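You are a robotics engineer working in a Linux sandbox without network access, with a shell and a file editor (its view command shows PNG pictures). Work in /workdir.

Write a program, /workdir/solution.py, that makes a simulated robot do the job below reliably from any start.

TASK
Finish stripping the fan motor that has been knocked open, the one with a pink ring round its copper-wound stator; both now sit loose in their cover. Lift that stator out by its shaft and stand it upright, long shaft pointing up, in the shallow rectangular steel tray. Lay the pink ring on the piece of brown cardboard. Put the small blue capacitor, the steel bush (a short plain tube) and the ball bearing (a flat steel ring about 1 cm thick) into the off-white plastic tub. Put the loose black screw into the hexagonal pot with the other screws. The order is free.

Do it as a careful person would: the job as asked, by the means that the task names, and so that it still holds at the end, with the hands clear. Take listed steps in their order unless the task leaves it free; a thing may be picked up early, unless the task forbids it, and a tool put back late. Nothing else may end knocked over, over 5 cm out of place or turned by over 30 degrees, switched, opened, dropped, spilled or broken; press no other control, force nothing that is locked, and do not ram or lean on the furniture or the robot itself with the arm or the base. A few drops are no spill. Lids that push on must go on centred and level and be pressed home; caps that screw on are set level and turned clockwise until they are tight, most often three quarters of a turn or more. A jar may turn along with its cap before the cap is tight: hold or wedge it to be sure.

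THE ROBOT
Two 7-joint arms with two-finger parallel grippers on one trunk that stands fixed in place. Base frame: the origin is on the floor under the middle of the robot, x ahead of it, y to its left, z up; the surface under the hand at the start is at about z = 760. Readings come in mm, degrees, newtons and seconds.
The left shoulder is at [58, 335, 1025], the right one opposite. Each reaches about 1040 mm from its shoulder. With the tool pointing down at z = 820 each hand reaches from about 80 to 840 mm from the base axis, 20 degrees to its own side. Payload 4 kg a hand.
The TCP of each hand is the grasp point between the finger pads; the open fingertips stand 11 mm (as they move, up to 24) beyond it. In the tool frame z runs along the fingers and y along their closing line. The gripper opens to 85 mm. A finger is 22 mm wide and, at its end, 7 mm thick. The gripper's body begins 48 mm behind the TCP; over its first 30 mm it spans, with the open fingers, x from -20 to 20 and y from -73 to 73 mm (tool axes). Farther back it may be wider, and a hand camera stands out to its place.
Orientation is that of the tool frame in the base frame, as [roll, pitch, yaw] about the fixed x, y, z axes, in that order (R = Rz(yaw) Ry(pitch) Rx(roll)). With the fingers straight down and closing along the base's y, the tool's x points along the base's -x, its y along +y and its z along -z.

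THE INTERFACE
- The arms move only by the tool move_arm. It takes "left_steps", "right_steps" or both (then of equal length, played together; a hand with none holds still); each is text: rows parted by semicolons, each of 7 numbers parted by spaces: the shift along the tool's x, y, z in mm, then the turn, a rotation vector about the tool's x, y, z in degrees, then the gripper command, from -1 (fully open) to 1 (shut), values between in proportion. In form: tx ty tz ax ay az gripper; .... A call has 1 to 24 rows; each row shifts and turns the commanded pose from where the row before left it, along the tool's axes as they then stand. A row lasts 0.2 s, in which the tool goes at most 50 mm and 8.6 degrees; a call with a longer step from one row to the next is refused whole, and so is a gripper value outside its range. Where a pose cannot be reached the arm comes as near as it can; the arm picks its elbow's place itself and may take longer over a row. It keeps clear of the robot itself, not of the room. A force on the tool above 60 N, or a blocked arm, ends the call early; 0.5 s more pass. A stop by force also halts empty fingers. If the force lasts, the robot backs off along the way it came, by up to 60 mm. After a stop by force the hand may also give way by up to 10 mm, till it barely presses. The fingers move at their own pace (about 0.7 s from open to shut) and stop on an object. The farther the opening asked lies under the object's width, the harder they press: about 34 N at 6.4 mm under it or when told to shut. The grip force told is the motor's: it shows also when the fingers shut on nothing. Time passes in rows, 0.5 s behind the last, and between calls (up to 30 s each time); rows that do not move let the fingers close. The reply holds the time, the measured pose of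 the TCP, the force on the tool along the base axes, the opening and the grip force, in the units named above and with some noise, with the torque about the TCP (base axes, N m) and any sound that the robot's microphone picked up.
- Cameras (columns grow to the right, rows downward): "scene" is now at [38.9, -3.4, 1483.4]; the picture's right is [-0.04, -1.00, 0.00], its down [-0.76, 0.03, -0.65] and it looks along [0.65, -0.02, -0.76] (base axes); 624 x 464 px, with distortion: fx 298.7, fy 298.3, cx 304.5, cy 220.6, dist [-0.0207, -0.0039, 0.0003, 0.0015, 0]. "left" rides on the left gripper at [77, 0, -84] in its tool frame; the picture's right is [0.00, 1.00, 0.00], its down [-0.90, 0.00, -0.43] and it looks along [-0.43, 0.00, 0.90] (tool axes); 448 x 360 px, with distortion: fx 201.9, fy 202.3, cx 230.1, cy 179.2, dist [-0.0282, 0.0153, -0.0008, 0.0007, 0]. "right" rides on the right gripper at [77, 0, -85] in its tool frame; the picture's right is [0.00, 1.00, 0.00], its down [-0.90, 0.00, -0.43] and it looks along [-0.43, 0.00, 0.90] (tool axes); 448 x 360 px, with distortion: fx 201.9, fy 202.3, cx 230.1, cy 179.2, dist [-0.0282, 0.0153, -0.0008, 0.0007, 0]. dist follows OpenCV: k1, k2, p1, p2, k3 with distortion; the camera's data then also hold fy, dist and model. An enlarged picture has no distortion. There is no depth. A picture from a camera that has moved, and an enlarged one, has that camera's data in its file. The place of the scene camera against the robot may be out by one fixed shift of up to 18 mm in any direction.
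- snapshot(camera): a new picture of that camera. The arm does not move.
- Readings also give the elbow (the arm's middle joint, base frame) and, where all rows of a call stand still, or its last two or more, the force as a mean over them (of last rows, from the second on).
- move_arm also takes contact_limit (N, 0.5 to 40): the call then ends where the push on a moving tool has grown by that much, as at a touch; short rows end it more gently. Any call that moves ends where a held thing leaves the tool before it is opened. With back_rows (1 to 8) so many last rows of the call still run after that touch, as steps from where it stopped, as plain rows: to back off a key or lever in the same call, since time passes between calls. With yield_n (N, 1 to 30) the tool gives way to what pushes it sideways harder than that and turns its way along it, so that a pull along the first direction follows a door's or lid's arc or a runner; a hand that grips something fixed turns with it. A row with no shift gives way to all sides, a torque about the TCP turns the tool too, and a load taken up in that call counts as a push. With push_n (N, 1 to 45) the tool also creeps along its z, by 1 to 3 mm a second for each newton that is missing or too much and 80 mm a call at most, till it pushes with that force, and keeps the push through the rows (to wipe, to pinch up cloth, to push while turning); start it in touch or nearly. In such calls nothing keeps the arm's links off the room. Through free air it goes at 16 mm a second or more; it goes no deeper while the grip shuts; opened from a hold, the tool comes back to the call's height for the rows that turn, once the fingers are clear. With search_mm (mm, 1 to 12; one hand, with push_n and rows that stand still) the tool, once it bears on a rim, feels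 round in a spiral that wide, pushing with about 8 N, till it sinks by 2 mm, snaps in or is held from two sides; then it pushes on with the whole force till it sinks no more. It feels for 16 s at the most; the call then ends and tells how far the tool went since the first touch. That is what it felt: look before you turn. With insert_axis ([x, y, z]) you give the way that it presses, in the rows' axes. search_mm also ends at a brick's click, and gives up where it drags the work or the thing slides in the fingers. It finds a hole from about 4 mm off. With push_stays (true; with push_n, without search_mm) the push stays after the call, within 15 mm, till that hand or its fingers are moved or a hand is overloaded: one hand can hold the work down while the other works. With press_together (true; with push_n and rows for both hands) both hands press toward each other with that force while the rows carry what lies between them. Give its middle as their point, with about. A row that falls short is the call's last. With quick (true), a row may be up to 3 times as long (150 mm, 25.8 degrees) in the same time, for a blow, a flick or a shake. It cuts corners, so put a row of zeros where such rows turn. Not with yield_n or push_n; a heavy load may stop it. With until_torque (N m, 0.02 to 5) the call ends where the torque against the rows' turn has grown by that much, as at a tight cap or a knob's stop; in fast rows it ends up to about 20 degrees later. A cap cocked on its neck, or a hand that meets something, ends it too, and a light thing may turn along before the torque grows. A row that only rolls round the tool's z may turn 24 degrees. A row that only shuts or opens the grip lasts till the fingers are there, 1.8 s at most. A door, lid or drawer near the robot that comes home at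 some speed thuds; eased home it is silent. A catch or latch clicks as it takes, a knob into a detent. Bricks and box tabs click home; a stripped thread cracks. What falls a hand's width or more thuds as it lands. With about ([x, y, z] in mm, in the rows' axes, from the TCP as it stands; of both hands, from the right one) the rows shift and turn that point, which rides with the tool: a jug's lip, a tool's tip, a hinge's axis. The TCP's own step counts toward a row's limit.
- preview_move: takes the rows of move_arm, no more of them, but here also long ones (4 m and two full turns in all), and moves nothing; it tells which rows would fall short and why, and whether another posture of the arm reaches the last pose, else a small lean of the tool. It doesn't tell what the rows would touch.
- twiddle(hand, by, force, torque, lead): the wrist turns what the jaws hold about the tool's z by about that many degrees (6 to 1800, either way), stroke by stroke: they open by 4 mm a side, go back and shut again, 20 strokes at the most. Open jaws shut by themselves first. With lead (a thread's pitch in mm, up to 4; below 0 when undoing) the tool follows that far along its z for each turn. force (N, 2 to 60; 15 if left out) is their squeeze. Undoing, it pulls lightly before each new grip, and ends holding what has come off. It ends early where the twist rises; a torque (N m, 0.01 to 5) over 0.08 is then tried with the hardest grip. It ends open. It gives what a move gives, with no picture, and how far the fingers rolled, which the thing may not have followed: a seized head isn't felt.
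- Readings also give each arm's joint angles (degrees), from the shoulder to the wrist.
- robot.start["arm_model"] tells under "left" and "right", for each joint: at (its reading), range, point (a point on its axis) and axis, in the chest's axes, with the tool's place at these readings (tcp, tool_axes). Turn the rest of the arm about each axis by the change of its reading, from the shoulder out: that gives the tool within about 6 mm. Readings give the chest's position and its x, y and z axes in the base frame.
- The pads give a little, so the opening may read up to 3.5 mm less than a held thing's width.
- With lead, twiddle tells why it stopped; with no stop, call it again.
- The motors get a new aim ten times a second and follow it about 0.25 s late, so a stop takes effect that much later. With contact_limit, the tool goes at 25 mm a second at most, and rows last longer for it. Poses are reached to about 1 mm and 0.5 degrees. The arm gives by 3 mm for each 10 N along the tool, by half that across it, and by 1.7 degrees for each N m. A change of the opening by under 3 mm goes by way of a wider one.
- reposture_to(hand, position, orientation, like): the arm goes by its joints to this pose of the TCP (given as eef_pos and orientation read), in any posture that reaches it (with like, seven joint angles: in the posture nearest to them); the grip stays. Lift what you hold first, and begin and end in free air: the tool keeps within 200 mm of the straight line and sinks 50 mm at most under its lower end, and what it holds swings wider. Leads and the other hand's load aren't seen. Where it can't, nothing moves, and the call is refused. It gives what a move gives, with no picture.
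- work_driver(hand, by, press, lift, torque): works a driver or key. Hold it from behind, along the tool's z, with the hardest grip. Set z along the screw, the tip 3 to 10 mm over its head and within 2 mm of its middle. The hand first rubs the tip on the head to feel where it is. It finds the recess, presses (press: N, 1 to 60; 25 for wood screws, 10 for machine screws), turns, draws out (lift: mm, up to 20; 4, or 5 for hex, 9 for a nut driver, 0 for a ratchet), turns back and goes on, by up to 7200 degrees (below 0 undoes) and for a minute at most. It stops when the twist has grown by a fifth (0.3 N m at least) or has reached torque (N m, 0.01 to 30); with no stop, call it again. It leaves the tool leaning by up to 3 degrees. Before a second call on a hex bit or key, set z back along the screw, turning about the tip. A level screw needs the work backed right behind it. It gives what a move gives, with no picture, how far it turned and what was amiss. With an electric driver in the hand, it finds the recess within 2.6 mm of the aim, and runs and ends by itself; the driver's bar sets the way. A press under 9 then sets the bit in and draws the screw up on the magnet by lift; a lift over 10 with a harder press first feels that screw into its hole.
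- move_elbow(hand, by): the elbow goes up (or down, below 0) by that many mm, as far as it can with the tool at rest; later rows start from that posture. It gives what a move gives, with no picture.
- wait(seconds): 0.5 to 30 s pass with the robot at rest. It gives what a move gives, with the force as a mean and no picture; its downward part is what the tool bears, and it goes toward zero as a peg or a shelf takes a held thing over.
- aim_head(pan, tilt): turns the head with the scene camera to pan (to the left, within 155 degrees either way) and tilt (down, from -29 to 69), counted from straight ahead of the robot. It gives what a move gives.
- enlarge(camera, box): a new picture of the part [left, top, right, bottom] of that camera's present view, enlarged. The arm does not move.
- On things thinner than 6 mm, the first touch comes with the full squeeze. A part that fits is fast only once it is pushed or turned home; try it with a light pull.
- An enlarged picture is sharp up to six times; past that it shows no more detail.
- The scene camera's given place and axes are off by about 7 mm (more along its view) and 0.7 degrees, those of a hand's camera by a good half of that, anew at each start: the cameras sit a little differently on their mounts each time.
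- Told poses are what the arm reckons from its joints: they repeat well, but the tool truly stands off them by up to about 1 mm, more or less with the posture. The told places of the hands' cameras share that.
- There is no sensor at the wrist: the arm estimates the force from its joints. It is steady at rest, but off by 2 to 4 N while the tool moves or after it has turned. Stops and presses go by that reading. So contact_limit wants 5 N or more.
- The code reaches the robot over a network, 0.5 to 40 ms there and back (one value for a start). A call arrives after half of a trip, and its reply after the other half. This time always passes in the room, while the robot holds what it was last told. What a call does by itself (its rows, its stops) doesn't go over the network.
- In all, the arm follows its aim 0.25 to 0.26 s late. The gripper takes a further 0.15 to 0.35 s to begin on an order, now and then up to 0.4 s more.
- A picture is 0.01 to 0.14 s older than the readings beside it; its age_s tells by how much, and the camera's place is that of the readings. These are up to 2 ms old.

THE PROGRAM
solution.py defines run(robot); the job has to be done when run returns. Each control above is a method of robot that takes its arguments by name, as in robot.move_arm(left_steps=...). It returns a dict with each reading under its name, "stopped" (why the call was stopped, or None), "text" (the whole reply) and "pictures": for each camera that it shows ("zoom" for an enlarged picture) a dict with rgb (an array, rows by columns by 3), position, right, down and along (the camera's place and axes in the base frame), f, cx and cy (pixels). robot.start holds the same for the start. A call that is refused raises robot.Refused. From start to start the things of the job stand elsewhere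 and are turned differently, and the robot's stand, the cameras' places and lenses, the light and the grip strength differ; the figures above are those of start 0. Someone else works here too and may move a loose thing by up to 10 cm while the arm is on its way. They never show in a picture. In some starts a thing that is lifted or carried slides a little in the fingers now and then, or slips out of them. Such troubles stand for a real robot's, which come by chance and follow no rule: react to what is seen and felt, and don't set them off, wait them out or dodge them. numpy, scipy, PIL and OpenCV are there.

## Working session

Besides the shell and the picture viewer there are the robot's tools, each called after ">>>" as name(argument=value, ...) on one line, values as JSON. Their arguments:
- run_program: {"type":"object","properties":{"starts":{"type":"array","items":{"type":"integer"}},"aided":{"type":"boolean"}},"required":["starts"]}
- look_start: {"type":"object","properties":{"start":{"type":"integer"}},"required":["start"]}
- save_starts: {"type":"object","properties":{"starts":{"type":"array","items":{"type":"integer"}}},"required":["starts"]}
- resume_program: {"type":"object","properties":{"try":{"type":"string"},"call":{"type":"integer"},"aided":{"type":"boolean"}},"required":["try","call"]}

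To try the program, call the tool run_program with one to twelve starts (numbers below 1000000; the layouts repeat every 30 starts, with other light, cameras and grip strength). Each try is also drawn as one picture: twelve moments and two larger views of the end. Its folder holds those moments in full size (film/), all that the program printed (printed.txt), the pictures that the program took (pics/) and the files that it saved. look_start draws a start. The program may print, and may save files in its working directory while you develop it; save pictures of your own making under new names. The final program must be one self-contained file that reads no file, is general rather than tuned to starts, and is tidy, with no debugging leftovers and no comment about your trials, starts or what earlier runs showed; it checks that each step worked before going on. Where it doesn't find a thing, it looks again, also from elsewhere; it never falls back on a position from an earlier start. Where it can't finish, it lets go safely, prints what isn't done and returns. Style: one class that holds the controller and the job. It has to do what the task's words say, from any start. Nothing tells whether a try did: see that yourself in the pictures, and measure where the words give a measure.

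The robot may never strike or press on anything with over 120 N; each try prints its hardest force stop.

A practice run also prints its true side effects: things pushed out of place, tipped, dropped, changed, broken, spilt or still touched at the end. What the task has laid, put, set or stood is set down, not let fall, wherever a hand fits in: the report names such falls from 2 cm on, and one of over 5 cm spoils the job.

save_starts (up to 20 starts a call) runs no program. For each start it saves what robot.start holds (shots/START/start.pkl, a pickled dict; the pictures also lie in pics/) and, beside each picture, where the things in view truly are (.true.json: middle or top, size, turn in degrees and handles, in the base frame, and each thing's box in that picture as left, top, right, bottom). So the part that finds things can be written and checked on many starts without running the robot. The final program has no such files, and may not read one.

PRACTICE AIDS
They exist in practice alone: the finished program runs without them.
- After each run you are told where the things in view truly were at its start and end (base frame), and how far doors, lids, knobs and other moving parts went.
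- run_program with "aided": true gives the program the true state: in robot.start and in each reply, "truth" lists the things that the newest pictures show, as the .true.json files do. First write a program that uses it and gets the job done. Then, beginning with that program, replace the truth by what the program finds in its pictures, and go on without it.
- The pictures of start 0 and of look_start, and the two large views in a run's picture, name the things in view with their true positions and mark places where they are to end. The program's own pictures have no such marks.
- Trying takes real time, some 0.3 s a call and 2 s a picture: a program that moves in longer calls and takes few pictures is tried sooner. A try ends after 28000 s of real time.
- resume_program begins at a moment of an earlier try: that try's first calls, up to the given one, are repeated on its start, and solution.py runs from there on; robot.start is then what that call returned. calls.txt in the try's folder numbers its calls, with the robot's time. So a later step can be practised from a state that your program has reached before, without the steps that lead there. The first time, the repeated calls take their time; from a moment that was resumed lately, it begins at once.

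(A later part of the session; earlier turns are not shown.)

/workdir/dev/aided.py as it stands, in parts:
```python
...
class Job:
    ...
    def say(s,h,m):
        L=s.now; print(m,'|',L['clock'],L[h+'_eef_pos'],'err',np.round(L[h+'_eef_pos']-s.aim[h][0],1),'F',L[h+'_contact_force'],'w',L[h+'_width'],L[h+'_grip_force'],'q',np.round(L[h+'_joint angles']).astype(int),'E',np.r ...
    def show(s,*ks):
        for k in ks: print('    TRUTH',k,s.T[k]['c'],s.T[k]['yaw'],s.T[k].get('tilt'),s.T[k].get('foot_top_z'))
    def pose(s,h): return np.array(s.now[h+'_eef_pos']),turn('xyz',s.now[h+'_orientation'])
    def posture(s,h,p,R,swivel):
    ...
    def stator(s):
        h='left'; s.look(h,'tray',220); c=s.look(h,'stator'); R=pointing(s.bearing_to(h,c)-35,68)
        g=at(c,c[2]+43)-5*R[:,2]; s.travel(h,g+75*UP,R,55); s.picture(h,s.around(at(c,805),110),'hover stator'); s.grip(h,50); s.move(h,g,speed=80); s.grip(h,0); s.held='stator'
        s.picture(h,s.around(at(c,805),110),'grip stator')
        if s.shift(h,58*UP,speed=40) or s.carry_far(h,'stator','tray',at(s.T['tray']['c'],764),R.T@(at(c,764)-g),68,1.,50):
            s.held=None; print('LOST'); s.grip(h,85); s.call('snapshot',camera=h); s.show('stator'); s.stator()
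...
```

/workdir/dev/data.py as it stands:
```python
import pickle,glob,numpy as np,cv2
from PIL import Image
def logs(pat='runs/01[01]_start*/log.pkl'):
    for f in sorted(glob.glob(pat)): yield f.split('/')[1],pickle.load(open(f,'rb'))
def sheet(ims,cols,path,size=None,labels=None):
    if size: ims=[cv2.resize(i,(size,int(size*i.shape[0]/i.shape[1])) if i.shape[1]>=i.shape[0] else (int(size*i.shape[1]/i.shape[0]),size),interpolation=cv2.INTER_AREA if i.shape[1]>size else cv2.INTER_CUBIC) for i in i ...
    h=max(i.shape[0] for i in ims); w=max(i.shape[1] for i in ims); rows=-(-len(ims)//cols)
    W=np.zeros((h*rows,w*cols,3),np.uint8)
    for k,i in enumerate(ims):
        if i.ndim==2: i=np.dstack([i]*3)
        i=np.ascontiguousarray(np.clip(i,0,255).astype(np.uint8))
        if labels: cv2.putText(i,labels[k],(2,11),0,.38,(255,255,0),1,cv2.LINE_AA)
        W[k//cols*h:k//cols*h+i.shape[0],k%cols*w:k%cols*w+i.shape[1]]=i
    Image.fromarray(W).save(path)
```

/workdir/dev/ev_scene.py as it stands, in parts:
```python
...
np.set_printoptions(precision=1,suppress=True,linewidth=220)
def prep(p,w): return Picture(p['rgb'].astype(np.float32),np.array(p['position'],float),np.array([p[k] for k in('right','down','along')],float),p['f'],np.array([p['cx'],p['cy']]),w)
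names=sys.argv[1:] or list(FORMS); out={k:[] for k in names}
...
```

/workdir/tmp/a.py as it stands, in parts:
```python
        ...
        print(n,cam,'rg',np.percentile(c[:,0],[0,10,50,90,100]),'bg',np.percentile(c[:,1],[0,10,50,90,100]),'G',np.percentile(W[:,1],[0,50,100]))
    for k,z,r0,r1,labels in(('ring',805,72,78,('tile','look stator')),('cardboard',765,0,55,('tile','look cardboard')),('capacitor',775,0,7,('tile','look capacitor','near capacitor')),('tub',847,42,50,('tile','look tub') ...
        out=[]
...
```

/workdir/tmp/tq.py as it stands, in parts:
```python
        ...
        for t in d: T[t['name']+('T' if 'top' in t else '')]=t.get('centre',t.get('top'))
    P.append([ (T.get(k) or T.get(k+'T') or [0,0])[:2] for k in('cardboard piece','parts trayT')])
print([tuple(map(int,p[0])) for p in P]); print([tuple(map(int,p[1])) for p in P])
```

```bash
cd /workdir && python3 -c "
import pickle
s=pickle.load(open('shots/0/start.pkl','rb'))
m=s['arm_model']['left']; print(type(m), list(m.keys()) if isinstance(m,dict) else len(m))
print([j['range'] for j in m['joints']] if 'joints' in m else m); print({k:list(v.keys()) for k,v in s['pictures'].items()})"
cat > dev/vision.py <<'E'
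"""Finish stripping the fan motor and sort its parts.

The head camera finds the things roughly. The hand cameras, calibrated on the pink ring, find them
exactly before each grip and check each result. Lengths are in mm and angles in degrees.
"""
from collections import namedtuple
from itertools import product

import cv2
import numpy as np
from numpy.linalg import norm
from scipy.ndimage import gaussian_filter1d
from scipy.optimize import least_squares
from scipy.spatial.transform import Rotation

UP = np.array([0.0, 0.0, 1.0])

# The robot.
SIDE = {'left': 1, 'right': -1}
SHOULDER = {hand: np.array([60.0, 330.0 * side, 1025.0]) for hand, side in SIDE.items()}
UPPER_ARM, FOREARM, WRIST = 421.0, 314.6, 309.5
OPEN = 85.0
FINGERTIP = 23.7                # how far the nearly shut fingers reach past the TCP
EASY_TORQUE = 31.5              # N m that a shoulder bears with some to spare

# The work: heights above the floor, then sizes.
BENCH = 760.0
TRAVEL = BENCH + 240            # a hand passes over everything at this height
TRAY_FLOOR = BENCH + 4
COVER_TOP = BENCH + 36
RING_SEATED = BENCH + 45        # the top of the ring while it sits in the cover
RING_RADIUS, RING_HEIGHT = 75.0, 25.0
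STATOR_HEIGHT, COIL_HEIGHT = 145.0, 52.0


# ---------------------------------------------------------------------------------------- geometry

def at(xy, z):
    return np.array([xy[0], xy[1], z], float)


def apart(a, b):
    """Distance as seen from above."""
    return norm((a - b)[..., :2], axis=-1)


def unit(vector):
    return vector / norm(vector)


def wrap(angle):
    return (angle + 180) % 360 - 180


def ramp(value, none, full):
    return np.clip((value - none) / (full - none), 0, 1)


def turn(axes, angles):
    return Rotation.from_euler(axes, angles, degrees=True).as_matrix()


def spin(vector):
    return Rotation.from_rotvec(vector, degrees=True).as_matrix()


def spin_between(first, second):
    return Rotation.from_matrix(first.T @ second).as_rotvec(degrees=True)


def pointing(heading, tilt):
    """Tool axes with the fingers raised by tilt from straight down toward heading, camera on top."""
    return turn('xyz', [180, -tilt, heading])


def leaning(axis):
    """The shortest turn that takes the vertical to axis."""
    return Rotation.align_vectors([axis], [UP])[0].as_matrix()


def lean(axis):
    return np.degrees(np.arccos(unit(axis)[2]))


def circle(radius, count=24):
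    angles = np.linspace(0, 2 * np.pi, count, endpoint=False)
    return radius * np.c_[np.cos(angles), np.sin(angles), 0 * angles]


def hand_boxes(opening, count=2):
    """Grids of points through fingers, knuckles, links, camera bracket and body, in tool axes."""
    half = opening / 2
    boxes = ((-11, 11, half + 8, -20, FINGERTIP), (-18, 18, half + 31, -50, -20), (-20, 20, 68, -80, -50),
             (-57, 95, 20, -115, -77), (-40, 40, 40, -220, -75))
    return [np.array(list(product(*np.linspace((x0, -y, z0), (x1, y, z1), count).T)))
            for x0, x1, y, z0, z1 in boxes]


# ------------------------------------------------------------------------------------------ vision

def box(length, width, corner):
    """A rounded rectangle, as the signed distance to its outline."""
    def distance(x, y):
        x, y = abs(x) - length / 2 + corner, abs(y) - width / 2 + corner
        return np.hypot(np.maximum(x, 0), np.maximum(y, 0)) + np.minimum(np.maximum(x, y), 0) - corner
    return distance


def hexagon(x, y):
    return np.maximum(abs(y), 0.866 * abs(x) + 0.5 * abs(y)) - 47


def screw_outline(x, y):
    return np.minimum(box(23, 5.5, 1)(x - 3, y), box(4, 10, 1)(x + 6.5, y))


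Picture = namedtuple('Picture', 'colour position axes focal middle')
Form = namedtuple('Form', 'size z grain edges bands outline period')
Found = namedtuple('Found', 'score place yaw form')


def oblong(length, width, corner, height, grain, edges, *bands):
    """How a thing looks from above: an outline at a height over the bench, matched at grain mm a pixel.

    Edges are (offset from the outline, weight); bands are (colour, from offset, to offset, weight).
    """
    return Form((length, width), BENCH + height, grain, edges, bands, box(length, width, corner), 180)


def disc(diameter, *rest):
    return oblong(diameter, diameter, diameter / 2, *rest)._replace(period=0)


RIM = ((0, 1),)
ALONE = (('bare', 9, 17, .3), ('dark', 9, 17, -.5))
FORMS = {
    'ring': [disc(160, height, 2, ((0, .5), (-10, .5)), ('pink', -9, -1, .7), ('dark', -9, -1, -.7))
             for height in (27, 45, 61)],
    'stator': [disc(90, COIL_HEIGHT, 1.5, (), ('copper', -12, -2, 1), ('copper', -25, -17, -1))],
    'shaft': [disc(15, height, .4, ((0, .5), (-3.3, .5)), ('black', -8, -4, .7), ('black', -3, 0, -.7))
              for height in (125, 149, 173)],
    'cardboard': [oblong(200, 130, 1, 5, 3, RIM, ('brown', -65, -3, 1), ('brown', 4, 20, -1))],
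    'tray': [oblong(213, 143, 14, 24, 3, RIM, ('bare', 8, 25, .3), ('bare', -8, 0, -.3),
                    ('brown', -70, 0, -1))],
    'tub': [disc(106, 87, 2, RIM, ('cream', -25, -2, .8), ('dark', -10, -2, -.6))],
    'pot': [oblong(108, 94, 0, 40, 2, ((0, .5), (-10, .5)), ('dark', -22, -12, .4),
                   ('dark', -9, -1, -.4))._replace(outline=hexagon, period=60)],
    'bearing': [disc(35, 11, 1, ((0, .5), (-10, .6)), *ALONE)],
    'bush': [disc(32, 20, 1, ((0, .5), (-3, .5), (-8.5, -.3)), ('dark', -7, 0, .5), *ALONE),
             oblong(20, 32, 1, 16, 1, RIM, ('dark', -10, -1, .5), ('blue', -10, 0, -1), *ALONE)],
    'capacitor': [oblong(33, 20, 3, 10, 1.2, (), ('blue', -10, -1, 1), ('blue', 4, 14, -1)),
                  disc(20, 33, 1, RIM, ('blue', -10, -1, 1), ('blue', 3, 10, -3))],
    'screw': [oblong(24, 10, 0, 4, .8, RIM, ('dark', -3, 0, 1), ('bare', 4, 12, .3),
                     ('dark', 4, 12, -2))._replace(outline=screw_outline, period=360)],
}


def project(picture, points):
    local = (points - picture.position) @ picture.axes.T
    pixels = local[..., :2] / np.maximum(local[..., 2:], 1) * picture.focal + picture.middle
    return pixels.astype(np.float32)


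def remounted(picture, error):
    """The picture with its camera shifted and turned by error, in the camera's own axes."""
    return picture._replace(position=picture.position + error[:3] @ picture.axes,
                            axes=spin(error[3:6]) @ picture.axes)


def sample(pictures, points):
    """The colours at a grid of points; NaN where no picture shows them."""
    colour = np.full(points.shape, np.nan, np.float32)
    for picture in pictures:
        shown = cv2.remap(picture.colour, project(picture, points), None, cv2.INTER_LINEAR,
                          borderValue=(np.nan,) * 3)
        colour = np.where(np.isnan(colour), shown, colour)
    return colour


def plane(centre, steps, grain):
    x, y = np.mgrid[-steps[0]:steps[0] + 1, -steps[1]:steps[1] + 1] * grain
    return centre + np.dstack([x, y, 0 * x])


def cues(colour):
    """Maps of how well each pixel shows each colour, and of the way that edges run through it."""
    light = colour.max(2)
    red, blue = colour[..., 0] - colour[..., 1], colour[..., 2] - colour[..., 1]

    def hue(its_red, its_blue, spread):
        return ramp(np.hypot(red - its_red, blue - its_blue), spread, spread / 2)

    xx = xy = yy = 0
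    for layer in (light, 2 * red, 2 * blue):
        gx, gy = np.gradient(cv2.GaussianBlur(layer, (5, 5), .8))
        xx, xy, yy = xx + gx * gx, xy + gx * gy, yy + gy * gy
    energy, lit = xx + yy + .04 ** 2, ramp(light, -1.1, -.7)
    maps = dict(seen=1 + 0 * energy, straight=(xx - yy) / energy, slanted=2 * xy / energy,
                pink=hue(.32, .06, .26) * lit, brown=hue(.27, -.41, .22) * lit, blue=hue(-.26, .24, .28),
                cream=hue(.09, -.16, .16), copper=hue(.7, -.42, .5), dark=ramp(light, -.4, -.85),
                black=ramp(light, -1.6, -2.1), bare=hue(0, 0, .25) * ramp(light, -.9, -.5))
    return {name: np.nan_to_num(cue) for name, cue in maps.items()}


def stencils(form, yaw, grain):
    """The weights with which the cues round a place count toward a form that is turned by yaw."""
    extent = (norm(form.size) if form.period else form.size[0]) / 2 + max(0, *(b[2] for b in form.bands))
    local = plane(0, [int(extent / grain) + 3] * 2, grain) @ turn('z', yaw)
    distance = form.outline(local[..., 0], local[..., 1])
    line = np.zeros_like(distance)
    for offset, weight in form.edges:
        ridge = np.exp(-((distance - offset) / grain) ** 2)
        line += weight * ridge / ridge.sum()
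    gx, gy = np.gradient(distance, grain)
    weights = dict(seen=np.maximum(line, 0), straight=line * (gx * gx - gy * gy), slanted=line * 2 * gx * gy)
    for cue, inner, outer, weight in form.bands:
        band = ramp(np.maximum(inner - distance, distance - outer), grain / 2, -grain / 2)
        weights[cue] = weights.get(cue, 0) + weight * band / band.sum()
        weights['seen'] += max(weight, 0) * band / band.sum()
    return {cue: (weight / weights['seen'].sum()).astype(np.float32) for cue, weight in weights.items()}


def scan(pictures, form, centre, reach, yaws, grain):
    """The places within reach of centre, how well the form fits at each (1 at best), and at which yaw."""
    turned = [stencils(form, yaw, grain) for yaw in yaws]
    margin = len(turned[0]['seen']) // 2
    places = plane(at(centre, form.z), (np.ones(2) * reach / grain).astype(int) + margin, grain)
    maps, scores = cues(sample(pictures, places)), []
    for weights in turned:
        sums = {cue: cv2.matchTemplate(maps[cue], weight, cv2.TM_CCORR) for cue, weight in weights.items()}
        seen = np.maximum(sums.pop('seen'), .6)
        scores.append(sum(sums.values()) / seen)
    return places[margin:-margin, margin:-margin], np.max(scores, 0), yaws[np.argmax(scores, 0)]


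def find(pictures, name, centre, reach, barred=()):
    """The best match for a thing within reach of centre and outside the barred (centre, radius) circles."""
    matches = []
    for form in FORMS[name]:
        step = np.degrees(6 * form.grain / norm(form.size))
        places, scores, yaws = scan(pictures, form, centre, reach, np.arange(0, form.period or 1, step),
                                    form.grain)
        for middle, radius in barred:
            scores[apart(places, middle) < radius] = -1
        best = np.unravel_index(scores.argmax(), scores.shape)
        nearby = yaws[best] + np.linspace(-step, step, 9 if form.period else 1)
        places, fine, yaws = scan(pictures, form, places[best], 5 * form.grain, nearby, form.grain / 2)
        peak = np.maximum(fine - fine.max() + .03, 0)
        place = np.tensordot(peak, places, 2) / peak.sum()
        matches.append(Found(scores[best], place, np.average(yaws, weights=peak), form))
    return max(matches, key=lambda match: match.score)


def ring_line(picture, centre, axis=UP, slack=25):
    """Pixels along the middle of the ring's pink top, sought within slack of where it is expected."""
    radii = RING_RADIUS + np.arange(-slack - 8, slack + 8, .25)
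    points = centre + (circle(1, 90) @ leaning(axis).T)[:, None] * radii[:, None]
    colour = sample([picture], points)
    level = np.exp(colour[..., 0]) * (.3 + cues(colour)['pink'])
    slope = np.nan_to_num(gaussian_filter1d(level, 3, order=1))
    band = np.sqrt(np.maximum(slope[:, :-40], 0) * np.maximum(-slope[:, 40:], 0))
    clear = band.max(1) > .3 * np.percentile(band.max(1), 90)
    return project(picture, points[clear, band[clear].argmax(1) + 20])


def ring_misses(picture, pixels, centre, axis=UP):
    rays = np.c_[(pixels - picture.middle) / picture.focal, np.ones(len(pixels))] @ picture.axes
    offset = picture.position - centre
    return norm(offset - rays * (offset @ axis / (rays @ axis))[:, None], axis=1) - RING_RADIUS


def fit_ring(picture, centre):
    """The middle of the ring's top and its axis, from a slanting view."""
    def misses(guess, pixels):
        return np.r_[ring_misses(picture, pixels, guess[:3], at(guess[3:], 1)), 3 * guess[3:]]

    fit = np.r_[centre, 0, 0]
    for slack in (25, 10, 4):
        pixels = ring_line(picture, fit[:3], at(fit[3:], 1), slack)
        fit = least_squares(misses, fit, args=(pixels,), loss='cauchy', f_scale=slack / 6, x_scale='jac').x
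    return fit[:3], unit(at(fit[3:], 1))


def fit_mount(pictures, centre):
    """The error in a hand camera's mounting that makes its views of the seated ring agree."""
    lines = [ring_line(picture, centre) for picture in pictures]

    def misses(guess):
        views = [ring_misses(remounted(picture, guess), line, at(guess[6:], centre[2]))
                 for picture, line in zip(pictures, lines)]
        return np.concatenate(views + [.8 * guess[:3], 7 * guess[3:6]])

    return least_squares(misses, np.r_[np.zeros(6), centre[:2]], loss='soft_l1', f_scale=2).x[:6]


def unlike(first, second):
    """Where two colour images of the same view differ, apart from their overall light."""
    change = np.nan_to_num(first - second)
    change = cv2.GaussianBlur(change - np.median(change, (0, 1)), (0, 0), 1.5)
    return abs(change).max(2) > .2


def bench_colour(rgb):
    pixels = cv2.blur(rgb, (5, 5)).reshape(-1, 3)
    level = pixels.min(1)
    return np.log(np.median(pixels[level >= .6 * np.percentile(level, 90)], 0) + 6)
E
cat > dev/ev_hand.py <<'E'
import sys,time; sys.path.insert(0,'dev')
from data import *; import vision; from vision import *
np.set_printoptions(precision=1,suppress=True,linewidth=250)
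def prep_all(L):
    tints={}
    for e in L:
        p=e['pic']; cam=e['cam']; w=bench_colour(p['rgb']); tints.setdefault(cam,[]).append(w-w[1])
        col=(np.log(p['rgb']+6.)-w[1]-np.median(tints[cam],0)).astype(np.float32)
        P=Picture(col,np.array(p['position'],float),np.array([p[k] for k in('right','down','along')],float),p['f'],np.array([p['cx'],p['cy']]))
        if cam!='scene':
            N=e['now']; R=turn('xyz',N[cam+'_orientation'])
            for b in hand_boxes(N[cam+'_width'])[:3]: cv2.fillConvexPoly(col,cv2.convexHull(project(P,N[cam+'_eef_pos']+b@R.T).astype(np.int32)),(np.nan,)*3)
        e['P']=P
    for cam in SIDE:
        A=[e for e in L if e['cam']==cam]; x=fit_mount([e['P'] for e in A if e['label']=='calib'],at(A[0]['truth']['ring']['c'],805))
        for e in A: e['P']=remounted(e['P'],x)
if __name__=='__main__':
  out={}
  for n,L in logs():
    prep_all(L); done=set()
    for e in L:
        if e['cam']=='scene' or e['label']=='calib': continue
        how,k=e['label'].split(); T=e['truth']; jobs=[(k,e['label'])]
        if e['label']=='look tray' and apart(T['stator']['c'],T['tray']['c'])<20: jobs=[('stator','tray stator'),('shaft','tray shaft'),('tray','full tray')]
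        if e['label']=='look cardboard' and apart(T['ring']['c'],T['cardboard']['c'])<20: jobs=[('ring','card ring'),('cardboard','full card')]
        if k=='stator' and how!='grip': jobs.append(('shaft',how+' shaft'))
        for k,label in jobs:
            if label in done or label=='grip stator' or n=='011_start17' and k in('capacitor',): continue
            done.add(label); t=T['stator' if k=='shaft' else k]; c=t['c']
            if how!='grip':
                f=find([e['P']],k,c,40)
                out.setdefault(label,[]).append('%.2f %5.1f %5.1f %3.0f %d'%(f.score,*(f.place-c)[:2],(f.yaw-t['yaw']+30)%60-30 if f.form.period else 0,FORMS[k].index(f.form)))
            if k=='ring':
                p,a=fit_ring(e['P'],c+[5,-4,18]); out.setdefault('fit '+label,[]).append('%4.1f %5.1f %5.1f %3.1f/%d'%(*(p-c-[0,0,12.5]),lean(a),t.get('tilt',0)))
  for k,v in out.items(): print('%-16s'%k,' |'.join(v))
E
python3 dev/ev_hand.py
```

```text
<class 'dict'> ['at', 'range', 'point', 'axis', 'slides', 'tcp', 'tool_axes']
{'at': [-21.21, 15.31, -56.74, 74.78, 12.85, 96.47, 146.95], 'range': [[-175.0, 175.0], [-126.0, 126.0], [-175.0, 175.0], [2.0, 145.0], [-175.0, 175.0], [-117.0, 117.0], [-175.0, 175.0]], 'point': [[60.0, 330.0, -128.4], [58.1, 335.0, 0.0], [107.5, 361.0, 202.9], [155.8, 376.0, 407.2], [325.7, 257.8, 432.3], [413.8, 200.2, 444.3], [413.9, 200.0, 276.8]], 'axis': [[0.0, 0.0, -1.0], [-0.3617, 0.9323, 0.0], [0.2461, 0.0955, 0.9645], [0.5535, 0.8031, -0.2208], [0.8324, -0.5425, 0.1134], [0.546, 0.8378, 0.0001], [0.0007, -0.0003, -1.0]], 'slides': [False, False, False, False, False, False, False], 'tcp': [414.0, 200.0, 134.8], 'tool_axes': [[-1.0, 0.0008, -0.0007], [0.0008, 1.0, -0.0003], [0.0007, -0.0003, -1.0]]}
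{'scene': ['position', 'right', 'down', 'along', 'f', 'cx', 'cy', 'fy', 'dist', 'model', 'age_s', 'rgb'], 'right': ['position', 'right', 'down', 'along', 'f', 'cx', 'cy', 'fy', 'dist', 'model', 'age_s', 'rgb'], 'left': ['position', 'right', 'down', 'along', 'f', 'cx', 'cy', 'fy', 'dist', 'model', 'age_s', 'rgb']}
look pot         0.78   0.4  -0.9   0 0 |0.82  -1.0   0.0   0 0 |0.80   0.4   0.1   0 0 |0.80   0.8  -0.9   0 0 |0.82  -0.3   0.1   0 0 |0.79  -1.0  -0.3   0 0 |0.78   0.9  -0.1   0 0
look screw       0.73   0.6   2.3   0 0 |0.82   0.9   2.3   1 0 |0.77   1.2   3.4  -1 0 |0.77  -0.5   1.9  -0 0 |0.80   1.4   3.5   1 0 |0.75   0.4   3.3  -1 0 |0.74   1.5   2.6  -0 0
hover screw      0.78   0.7   2.9   1 0 |0.79   1.1   3.3   0 0 |0.78   1.2   3.2   0 0 |0.79   1.3   2.3   0 0 |0.80   1.1   3.1   0 0 |0.78   0.4   4.5   0 0 |0.78   2.0   3.6  -0 0
near screw       0.80   1.2   3.1   1 0 |0.84  -1.1  -3.1   5 0 |0.79   1.2   4.0  -1 0 |0.84   0.7   1.9   1 0 |0.76   1.7   3.2   1 0 |0.81   0.5   5.2  -0 0 |0.75   2.6   4.6  -0 0
held pot         0.71   1.0  -0.2   1 0 |0.74   0.0   0.0   0 0 |0.68   0.1   1.0   0 0 |0.71  -0.7  -0.0   1 0 |0.73   0.4   0.3   1 0 |0.69  -0.1   1.5   0 0 |0.69   1.5   0.7   0 0
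after pot        0.67   0.6  -0.3   1 0 |0.74  -0.2  -0.3   0 0 |0.68   0.0   1.0   0 0 |0.70  -0.5  -0.5   1 0 |0.72   0.0  -0.1   1 0 |0.68  -0.8   1.7   0 0 |0.67   1.2   0.0   0 0
look tub         0.85  -0.1   0.6   0 0 |0.81  -1.4  -0.3   0 0 |0.82   0.6   2.1   0 0 |0.82   0.7  -1.2   0 0 |0.82   1.4   0.6   0 0 |0.78   0.3   0.7   0 0 |0.74   0.2   1.3   0 0
look bearing     0.79  -0.3   0.3   0 0 |0.85  -0.8  -0.7   0 0 |0.85   0.2   2.0   0 0 |0.83   1.1  -2.8   0 0 |0.82   1.3  -0.5   0 0 |0.79  -0.6  -0.7   0 0 |0.88   0.2   1.6   0 0
hover bearing    0.70   0.2   0.0   0 0 |0.83  -1.4  -0.2   0 0 |0.83   1.0   1.9   0 0 |0.82   0.5  -1.5   0 0 |0.83   1.5  -0.5   0 0 |0.77   0.8   0.0   0 0 |0.80   0.5   1.4   0 0
near bearing     0.59   0.4  -0.4   0 0 |0.58  -1.3  -0.2   0 0 |0.53  15.0  25.0   0 0 |0.68   0.5  -1.7   0 0 |0.71   1.5  -0.5   0 0 |0.80   0.7  -0.5   0 0 |0.73   0.5   1.5   0 0
held tub         0.77  -0.4   0.1   0 0 |0.76  -1.4  -0.9   0 0 |0.78  -0.9   1.2   0 0 |0.84   1.0  -0.6   0 0 |0.77   1.1   0.2   0 0 |0.72   0.9  -0.6   0 0 |0.68  -0.1   0.4   0 0
after tub        0.78  -0.6  -0.4   0 0 |0.73  -1.6  -1.3   0 0 |0.75  -1.2   0.4   0 0 |0.78   0.1  -0.9   0 0 |0.76   0.6   0.1   0 0 |0.71   0.1  -0.7   0 0 |0.66  -0.8   0.2   0 0
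look bush        0.86  -0.2   0.5   0 0 |0.84  -1.0  -0.4   0 0 |0.83   0.8   2.6   0 0 |0.86   1.5  -2.5   0 0 |0.77   1.6  -0.1   0 0 |0.73   0.8   0.8   0 0 |0.86   0.6   0.8   0 0
hover bush       0.85   0.4   0.2   0 0 |0.85  -0.7  -0.2   0 0 |0.76   1.3   1.3   0 0 |0.84  -0.1  -1.7   0 0 |0.86   1.2  -0.2   0 0 |0.63   1.2  -0.1   0 0 |0.80   1.0   0.9   0 0
near bush        0.75   0.8  -3.7   3 1 |0.77  -0.6  -4.6 -23 1 |0.76  -0.9  -6.8   0 0 |0.82   0.5  -4.3  24 1 |0.88   1.8  -0.7   0 0 |0.70   1.0  -2.3  20 1 |0.77   0.3  -2.4   2 1
look capacitor   0.88   0.2   0.6   1 0 |0.98  -0.8  -0.9   1 0 |0.82   0.1   1.4   1 0 |0.87   0.3  -2.2   0 0 |0.95   1.6   0.1   1 0 |0.91  -0.6   1.0   2 0
hover capacitor  0.90  -0.8   0.5   2 0 |0.88  -1.5  -0.4   3 0 |0.77  -0.4   1.0   1 0 |0.92  -0.3  -0.2   0 0 |0.87   0.5   1.0   1 0 |0.75  -0.2   0.9   4 0
near capacitor   1.09   2.4  -0.2  -4 0 |1.03   2.9  -2.3  -5 0 |0.99   2.2   1.3  -5 0 |1.06  -1.2  -3.0  -1 0 |1.09   1.2   0.4  -3 0 |0.93   2.3   2.2  -4 0
look tray        0.81   1.0  -2.0  -1 0 |0.82  -0.7  -0.8   1 0 |0.73   2.0  -1.4  -1 0 |0.79   2.4  -1.8   0 0 |0.82   2.2  -2.0   0 0 |0.75   1.0  -2.3   1 0 |0.76  -0.5  -0.9   1 0
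look stator      0.87  -0.3   0.3   0 0 |0.89  -0.7  -0.3   0 0 |0.79   0.6   1.9   0 0 |0.88   0.4  -2.4   0 0 |0.84   1.8  -0.3   0 0 |0.83   0.5   0.6   0 0 |0.77   0.8   1.4   0 0
look shaft       0.88   2.0   0.8   0 0 |0.89  -1.0  -0.7   0 0 |0.91   0.6   1.8   0 1 |0.87   0.0  -2.0   0 1 |0.89   1.7  -0.2   0 1 |0.89   0.6   0.5   0 1 |0.88   0.9   1.1   0 1
hover stator     0.00 -39.0 -39.0   0 0 |0.00 -39.0 -39.0   0 0 |0.00 -39.0 -39.0   0 0 |0.00 -39.0 -39.0   0 0 |0.00 -39.0 -39.0   0 0 |0.00 -39.0 -39.0   0 0 |0.00 -39.0 -39.0   0 0
hover shaft      0.00 -14.8 -40.0   0 2 |0.00   1.0 -38.3   0 2 |0.00  32.8 -34.8   0 2 |0.00  -6.4   7.2   0 2 |0.03   7.8 -39.3   0 2 |0.03 -13.5 -40.9   0 2 |0.00 -13.5 -40.8   0 2
held tray        0.76   3.9   0.2   0 0 |0.87   2.5  -0.0   1 0 |0.65   5.1  -3.8  -0 0 |0.86   6.0  -1.6  -0 0 |0.76   5.3  -1.9   0 0 |0.63   4.9  -2.1  -1 0 |0.81   3.3  -0.5  -1 0
held2 tray       0.33  37.0  25.4  21 0 |0.18  20.2 -32.6   2 0 |0.25  32.1  26.9 -18 0 |0.28  21.1 -33.4 -17 0 |0.35  36.3  15.8 -28 0 |0.34  26.5 -36.6  -2 0 |0.24  19.0 -32.1   7 0
tray stator      0.83  -1.7   0.6   0 0 |0.88  -1.5  -0.6   0 0 |0.79   1.7   0.7   0 0 |0.84  -1.4  -0.6   0 0 |0.78  -1.1   0.5   0 0 |0.82   0.3   1.2   0 0 |0.78   0.3   1.8   0 0
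tray shaft       0.92   6.6  -0.2   0 0 |0.88   2.0   0.6   0 0 |0.83   1.5   0.6   0 1 |0.94   6.9  -0.6   0 0 |0.90  10.7   0.2   0 0 |0.85   3.7   0.8   0 0 |0.91   0.4   1.6   0 1
full tray        0.82   0.2  -0.4   0 0 |0.83  -1.1  -0.7   1 0 |0.71   3.7  -2.2  -1 0 |0.85  -0.7  -1.0   1 0 |0.81   1.8  -1.5   0 0 |0.77   0.6  -0.0  -0 0 |0.81  -0.2   0.1   1 0
look ring        0.92   0.0   0.4   0 1 |0.93  -1.0  -0.2   0 1 |0.87   0.4   1.4   0 1 |0.94   0.4  -2.0   0 1 |0.93   1.2  -0.3   0 1 |0.90  -1.0  -0.8   0 1 |0.92   0.5   1.2   0 1
fit look ring     1.0   0.0  -0.3 3.0/0 |-1.0  -0.9  -0.2 1.9/0 | 1.9   1.1  -0.9 5.1/0 | 1.7  -2.7  -0.6 4.3/0 | 1.9  -1.0  -0.4 2.9/0 |-0.7  -2.1  -0.6 3.2/0 | 1.0  -0.2  -0.7 3.8/0
look cardboard   0.97  -0.6   0.7   0 0 |0.98  -1.6   0.3   0 0 |0.95   1.1   0.4  -0 0 |0.95   1.8  -0.8  -1 0 |0.95   0.7   0.2   1 0 |0.96   0.5   0.8   0 0 |0.95   0.2   2.0  -0 0
hover ring       0.79   1.6  -1.0   0 2 |0.72  -0.6  -2.0   0 2 |0.69  -0.4  -0.1   0 2 |0.74   1.1  -4.2   0 2 |0.71   1.6  -1.5   0 2 |0.70  -0.4  -1.0   0 2 |0.71   0.9  -0.3   0 2
fit hover ring    1.6  -1.7   0.3 1.0/0 |-2.4  -0.5   1.1 1.8/0 | 0.1  -0.6   0.3 0.7/0 |-1.9  -2.1   2.7 1.7/0 | 2.2  -2.2   0.4 0.9/0 | 0.3  -1.7   0.0 0.9/0 | 2.8  -2.4  -0.7 2.4/0
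fit grip ring    -0.7  -0.4   2.4 0.6/0 |-1.9   2.4   3.1 1.8/0 |-4.0  11.3  10.2 6.7/1 |-1.6  -1.1   3.0 1.1/0 |-0.5   0.9  -1.4 2.7/0 |-2.2   3.6   1.7 2.9/1 |-56.1  77.0  96.1 3.5/0
held cardboard   0.62  -1.1  -1.6   1 0 |0.69   1.6  -2.1  -0 0 |0.62   2.2  -3.1  -1 0 |0.61  -0.4  -1.2   1 0 |0.74  -0.9  -0.3  -0 0 |0.66   0.3  -0.2  -0 0
held2 cardboard  0.68   0.3   0.4  -0 0 |0.66   2.8  -0.5  -0 0 |0.70   1.8  -1.7  -0 0 |0.71   0.8  -0.7   0 0 |0.77  -0.0  -0.1  -0 0 |0.66   0.3   1.3  -0 0
card ring        0.77   0.4   0.2   0 0 |0.78   1.1   0.9   0 0 |0.95   2.1  -1.5   0 0 |0.89   2.0   0.3   0 0 |0.93   0.6   1.6   0 0
fit card ring    -0.4   0.0  -1.7 1.9/0 | 0.1   1.0  -0.8 1.6/0 | 1.3  -1.3   0.3 0.1/0 | 1.1   0.5  -0.3 0.8/0 | 0.5   1.1  -0.3 1.4/0
full card        0.74  -0.5   0.9   0 0 |0.72   0.3   0.6  -0 0 |0.73   1.3  -0.7  -1 0 |0.72   0.6   0.5   1 0 |0.70   0.5   1.7  -0 0
```

```bash
cd /workdir && python3 - <<'E'
s=open('dev/vision.py').read()
a=s.index('def hand_boxes'); b=s.index('# ------------------------------------------------------------------------------------------ vision')
s=s[:a]+'''def hand_boxes(opening, count=2):
    """Grids of points through the fingers, knuckles and links, then the camera bracket and the body."""
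    half = opening / 2
    jaw = (((-11, half, -20), (11, half + 8, FINGERTIP)), ((-18, half - 10, -50), (18, half + 31, -20)),
           ((-20, 0, -80), (20, 68, -50)))
    corners = [np.multiply(ends, [1, side, 1]) for ends in jaw for side in (1, -1)]
    corners += [((-57, -20, -115), (95, 20, -77)), ((-40, -40, -220), (40, 40, -75))]
    return np.array([list(product(*np.linspace(*ends, count).T)) for ends in corners])


'''+s[b:]
s=s.replace('''def find(pictures, name, centre, reach, barred=()):
    """The best match for a thing within reach of centre and outside the barred (centre, radius) circles."""
    matches = []
    for form in FORMS[name]:''','''def find(pictures, forms, centre, reach, barred=()):
    """The best match of any form within reach of centre and outside the barred (centre, radius) circles."""
    matches = []
    for form in forms:''')
s=s.replace('''[disc(15, height, .4, ((0, .5), (-3.3, .5)), ('black', -8, -4, .7), ('black', -3, 0, -.7))
              for height in (125, 149, 173)],''','''[disc(14.4, 149, .4, ((0, .5), (-3.3, .5)), ('black', -8, -4, .7), ('black', -3, 0, -.7))],''')
a=s.index('def fit_ring'); b=s.index('def fit_mount')
s=s[:a]+'''def fit_ring(picture, centre):
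    """The middle of the ring's top and its axis, from a slanting view."""
    def misses(guess, pixels, stiffness):
        return np.r_[ring_misses(picture, pixels, guess[:3], at(guess[3:], 1)), stiffness * guess[3:]]

    fit = np.r_[centre, 0, 0]
    for slack in (25, 10, 4):
        pixels = ring_line(picture, fit[:3], at(fit[3:], 1), slack)
        fit = least_squares(misses, fit, args=(pixels, 3), loss='cauchy', f_scale=slack / 6, x_scale='jac').x
    if lean(at(fit[3:], 1)) < 3:
        fit = least_squares(misses, np.r_[fit[:3], 0, 0], args=(pixels, 1e4), loss='cauchy', x_scale='jac').x
    return fit[:3], unit(at(fit[3:], 1))


'''+s[b:]
open('dev/vision.py','w').write(s)
s=open('dev/ev_hand.py').read()
s=s.replace("[:3]: cv2.fill","[:6]: cv2.fill").replace("find([e['P']],k,c,40)","find([e['P']],FORMS[k][:1] if how=='near' else FORMS[k],c,40)")
s=s.replace("            if k=='ring':\n","            if how=='grip' or 0:\n                top=c+[0,0,12.5]; m=ring_misses(e['P'],ring_line(e['P'],top,UP,35),top); out.setdefault('droop',[]).append('%d %s'%(len(m),np.percentile(abs(m),[50,70,90])))\n            elif k=='ring':\n")
open('dev/ev_hand.py','w').write(s)
E
python3 dev/ev_hand.py | grep -E "shaft|stator|near|held|droop|fit"
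cat > dev/ev_decoy.py <<'E'
import sys; sys.path.insert(0,'dev')
from ev_hand import *
names=sys.argv[2:] or [k for k in FORMS if k not in('shaft','stator')]; bad={k:[] for k in names}; good={k:[] for k in names}
for n,L in logs(sys.argv[1]):
    prep_all(L); E=[e for e in L if e['label']=='tile']; views=[('scene',[e['P'] for e in E[i:i+6]],E[i+5]['truth'],(710,20),(400,650)) for i in range(0,len(E),6)]; done=set()
    for e in L:
        if e['label'].startswith('look') and e['label'] not in done and not(n=='011_start17' and e['now']['clock']>128): done.add(e['label']); views.append((e['label'],[e['P']],e['truth'],e['truth'][e['label'][5:]]['c'],170))
    for vi,(label,P,T,c,reach) in enumerate(views):
        for k in names:
            small=FORMS[k][0].size[0]<40; barred=[(T[k]['c'],(60 if label=='scene' else 20) if small else 130)]+([(T[v]['c'],75) for v in('tub','pot')] if small else [])
            f=find(P,FORMS[k],c,reach,barred); r=30 if small else 130
            bad[k].append((f.score,n[4:],label,FORMS[k].index(f.form),np.nan_to_num(np.exp(sample(P,plane(f.place,(60,60),r/60)))*170)))
            if vi==0: good[k].append(find(P,FORMS[k],T[k]['c'],45 if small else 70).score)
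ims=[];lab=[]
for k in names:
    b=sorted(bad[k],key=lambda x:-x[0]); b=[x for x in b if x[2]=='scene'][:4]+[x for x in b if x[2]!='scene'][:8]; print(k,'scene true min %.2f'%min(good[k]),['%.2f'%x[0] for x in b])
    ims+=[x[4][::-1,::-1] for x in b]; lab+=['%s %.2f %s%d'%(k[:5],x[0],x[2][0],x[3]) for x in b]
sheet(ims,12,'tmp/a.png',None,lab)
E
time python3 dev/ev_decoy.py 'runs/01[01]_start*/log.pkl'
```

```text
near screw       0.76   1.4   3.6   1 0 |0.76   1.3   3.8   1 0 |0.87 -23.9 -11.2   4 0 |0.79   0.8   2.4   1 0 |0.79   1.7   3.2   0 0 |0.76   0.6   5.6   0 0 |0.75   2.6   4.6  -0 0
held pot         0.73   1.0  -0.2   1 0 |0.76   0.0   0.0   0 0 |0.69   0.2   1.2   0 0 |0.72  -0.6  -0.0   1 0 |0.75   0.3   0.2   1 0 |0.71   0.0   1.5   0 0 |0.71   1.7   0.8   0 0
near bearing     0.66   0.3  -0.5   0 0 |0.80  -1.0  -0.3   0 0 |0.67  14.5  25.0   0 0 |0.81   0.6  -2.0   0 0 |0.82   1.5  -0.7   0 0 |0.80   1.0  -0.5   0 0 |0.79   0.7   1.5   0 0
held tub         0.68  -0.4  -0.0   0 0 |0.68  -1.9  -1.4   0 0 |0.71  -1.0   1.1   0 0 |0.77   0.7  -0.9   0 0 |0.71   1.1   0.1   0 0 |0.68   0.3  -1.1   0 0 |0.62  -0.1   0.3   0 0
near bush        0.87   0.4  -0.2   0 0 |0.92  -0.8  -0.2   0 0 |0.83   1.4   0.5   0 0 |0.87  -0.4  -2.2   0 0 |0.93   1.6  -0.4   0 0 |0.67   0.6  -0.7   0 0 |0.84   0.8   0.4   0 0
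near capacitor   0.90  -0.7   0.6  -2 0 |0.80  -0.9  -0.9   3 0 |0.82  -1.7   0.5   0 0 |0.90  -0.4   0.8   1 0 |0.88  -0.4   1.6   0 0 |0.73   0.3   1.1   3 0
look stator      0.87  -0.3   0.3   0 0 |0.89  -0.7  -0.3   0 0 |0.79   0.6   1.9   0 0 |0.88   0.4  -2.4   0 0 |0.84   1.8  -0.3   0 0 |0.83   0.5   0.6   0 0 |0.77   0.8   1.4   0 0
look shaft       0.89   0.2   0.1   0 0 |0.92  -1.0  -0.0   0 0 |0.91   0.9   1.5   0 0 |0.90   0.1  -2.0   0 0 |0.89   1.7  -0.2   0 0 |0.89   0.6   0.4   0 0 |0.89   0.9   1.2   0 0
hover stator     0.71   1.7  -2.2   0 0 |0.75   0.1  -3.4   0 0 |0.53   1.0  -1.5   0 0 |0.78   1.4  -3.7   0 0 |0.64   1.5  -2.8   0 0 |0.61   1.2  -2.4   0 0 |0.55   1.9  -1.8   0 0
hover shaft      0.94   0.9  -0.6   0 0 |0.92  -0.2  -1.5   0 0 |0.89   0.7  -0.5   0 0 |0.93   0.4  -3.1   0 0 |0.92   1.7  -2.0   0 0 |0.90   0.9  -1.1   0 0 |0.93   1.4  -0.5   0 0
held tray        0.76   3.9   0.1   0 0 |0.86   2.4  -0.1   1 0 |0.66   5.0  -3.8  -0 0 |0.86   6.0  -1.6  -0 0 |0.76   5.3  -1.9   0 0 |0.63   4.9  -2.1  -1 0 |0.81   3.3  -0.5  -1 0
held2 tray       0.35  36.9  25.5  21 0 |0.17  34.2  21.6  19 0 |0.25  31.0  27.0 -19 0 |0.30  20.9 -33.4 -18 0 |0.36  36.3  15.7 -28 0 |0.34  26.5 -36.8  -2 0 |0.26  17.5 -32.2   8 0
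tray stator      0.83  -1.7   0.6   0 0 |0.88  -1.5  -0.5   0 0 |0.78   1.7   0.6   0 0 |0.84  -1.4  -0.6   0 0 |0.78  -1.1   0.5   0 0 |0.82   0.3   1.2   0 0 |0.78   0.3   1.8   0 0
tray shaft       0.93  -0.4  -0.1   0 0 |0.86  -1.0  -0.6   0 0 |0.82   1.6   0.4   0 0 |0.92  -0.2  -1.0   0 0 |0.90   0.9   0.4   0 0 |0.88   1.2   0.7   0 0 |0.92   0.5   1.7   0 0
fit look ring     1.0   0.0  -0.2 3.1/0 |-1.0  -0.3  -0.1 0.0/0 | 2.1   1.0  -0.3 5.8/0 | 1.8  -2.7  -0.6 4.5/0 | 1.3  -0.4  -0.6 0.0/0 |-0.6  -2.2  -0.4 3.5/0 | 1.0  -0.2  -0.7 3.8/0
fit hover ring    0.6  -0.2   1.7 0.0/0 |-0.7  -1.7   0.7 0.0/0 |-0.1   0.3   1.0 0.0/0 |-0.2  -3.1   2.4 0.0/0 | 1.5  -1.2   1.1 0.0/0 |-0.7  -0.5   1.3 0.0/0 | 0.1   0.5   1.9 0.0/0
droop            26 [1.7 1.9 2. ] |26 [0.7 0.8 1. ] |25 [0.3 0.5 0.5] |25 [3.  3.5 4. ] |22 [0.8 1.7 2. ] |18 [0.6 2.3 2.6] |19 [0.5 1.4 1.5]
held cardboard   0.62  -1.1  -1.5   1 0 |0.69   1.8  -1.6  -0 0 |0.62   2.2  -3.0  -1 0 |0.61  -0.4  -1.1   1 0 |0.74  -0.8  -0.3  -0 0 |0.66   0.3  -0.2  -0 0
held2 cardboard  0.68   0.3   0.3  -0 0 |0.66   2.8  -0.0  -0 0 |0.70   1.8  -1.6  -1 0 |0.71   0.9  -0.7   0 0 |0.77  -0.0  -0.0  -0 0 |0.66   0.3   1.3  -0 0
fit card ring    -0.2   0.3  -0.6 0.0/0 | 0.1   1.1   1.2 0.0/0 | 1.2  -1.3   0.3 0.0/0 | 1.1   0.5   0.6 0.0/0 | 0.5   1.5  -0.4 0.0/0
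ring scene true min 0.68 ['0.33', '0.32', '0.28', '0.26', '0.27', '0.26', '0.25', '0.25', '0.24', '0.21', '0.21', '0.21']
cardboard scene true min 0.89 ['0.31', '0.31', '0.31', '0.29', '0.41', '0.40', '0.38', '0.38', '0.36', '0.31', '0.29', '0.28']
tray scene true min 0.61 ['0.56', '0.56', '0.55', '0.55', '0.54', '0.52', '0.51', '0.50', '0.49', '0.48', '0.47', '0.47']
tub scene true min 0.68 ['0.52', '0.52', '0.50', '0.50', '0.60', '0.56', '0.51', '0.48', '0.48', '0.39', '0.38', '0.38']
pot scene true min 0.67 ['0.47', '0.44', '0.43', '0.41', '0.67', '0.53', '0.52', '0.51', '0.51', '0.51', '0.50', '0.50']
bearing scene true min 0.72 ['0.56', '0.55', '0.54', '0.54', '0.74', '0.73', '0.72', '0.72', '0.72', '0.71', '0.70', '0.68']
bush scene true min 0.72 ['0.67', '0.67', '0.65', '0.65', '0.72', '0.72', '0.71', '0.71', '0.71', '0.71', '0.71', '0.70']
capacitor scene true min 0.82 ['0.72', '0.68', '0.53', '0.53', '0.69', '0.68', '0.66', '0.64', '0.50', '0.42', '0.39', '0.38']
screw scene true min 0.80 ['0.65', '0.61', '0.61', '0.61', '0.80', '0.80', '0.79', '0.79', '0.79', '0.78', '0.76', '0.76']
real	4m29.991s
user	4m2.520s
sys	0m15.335s
```

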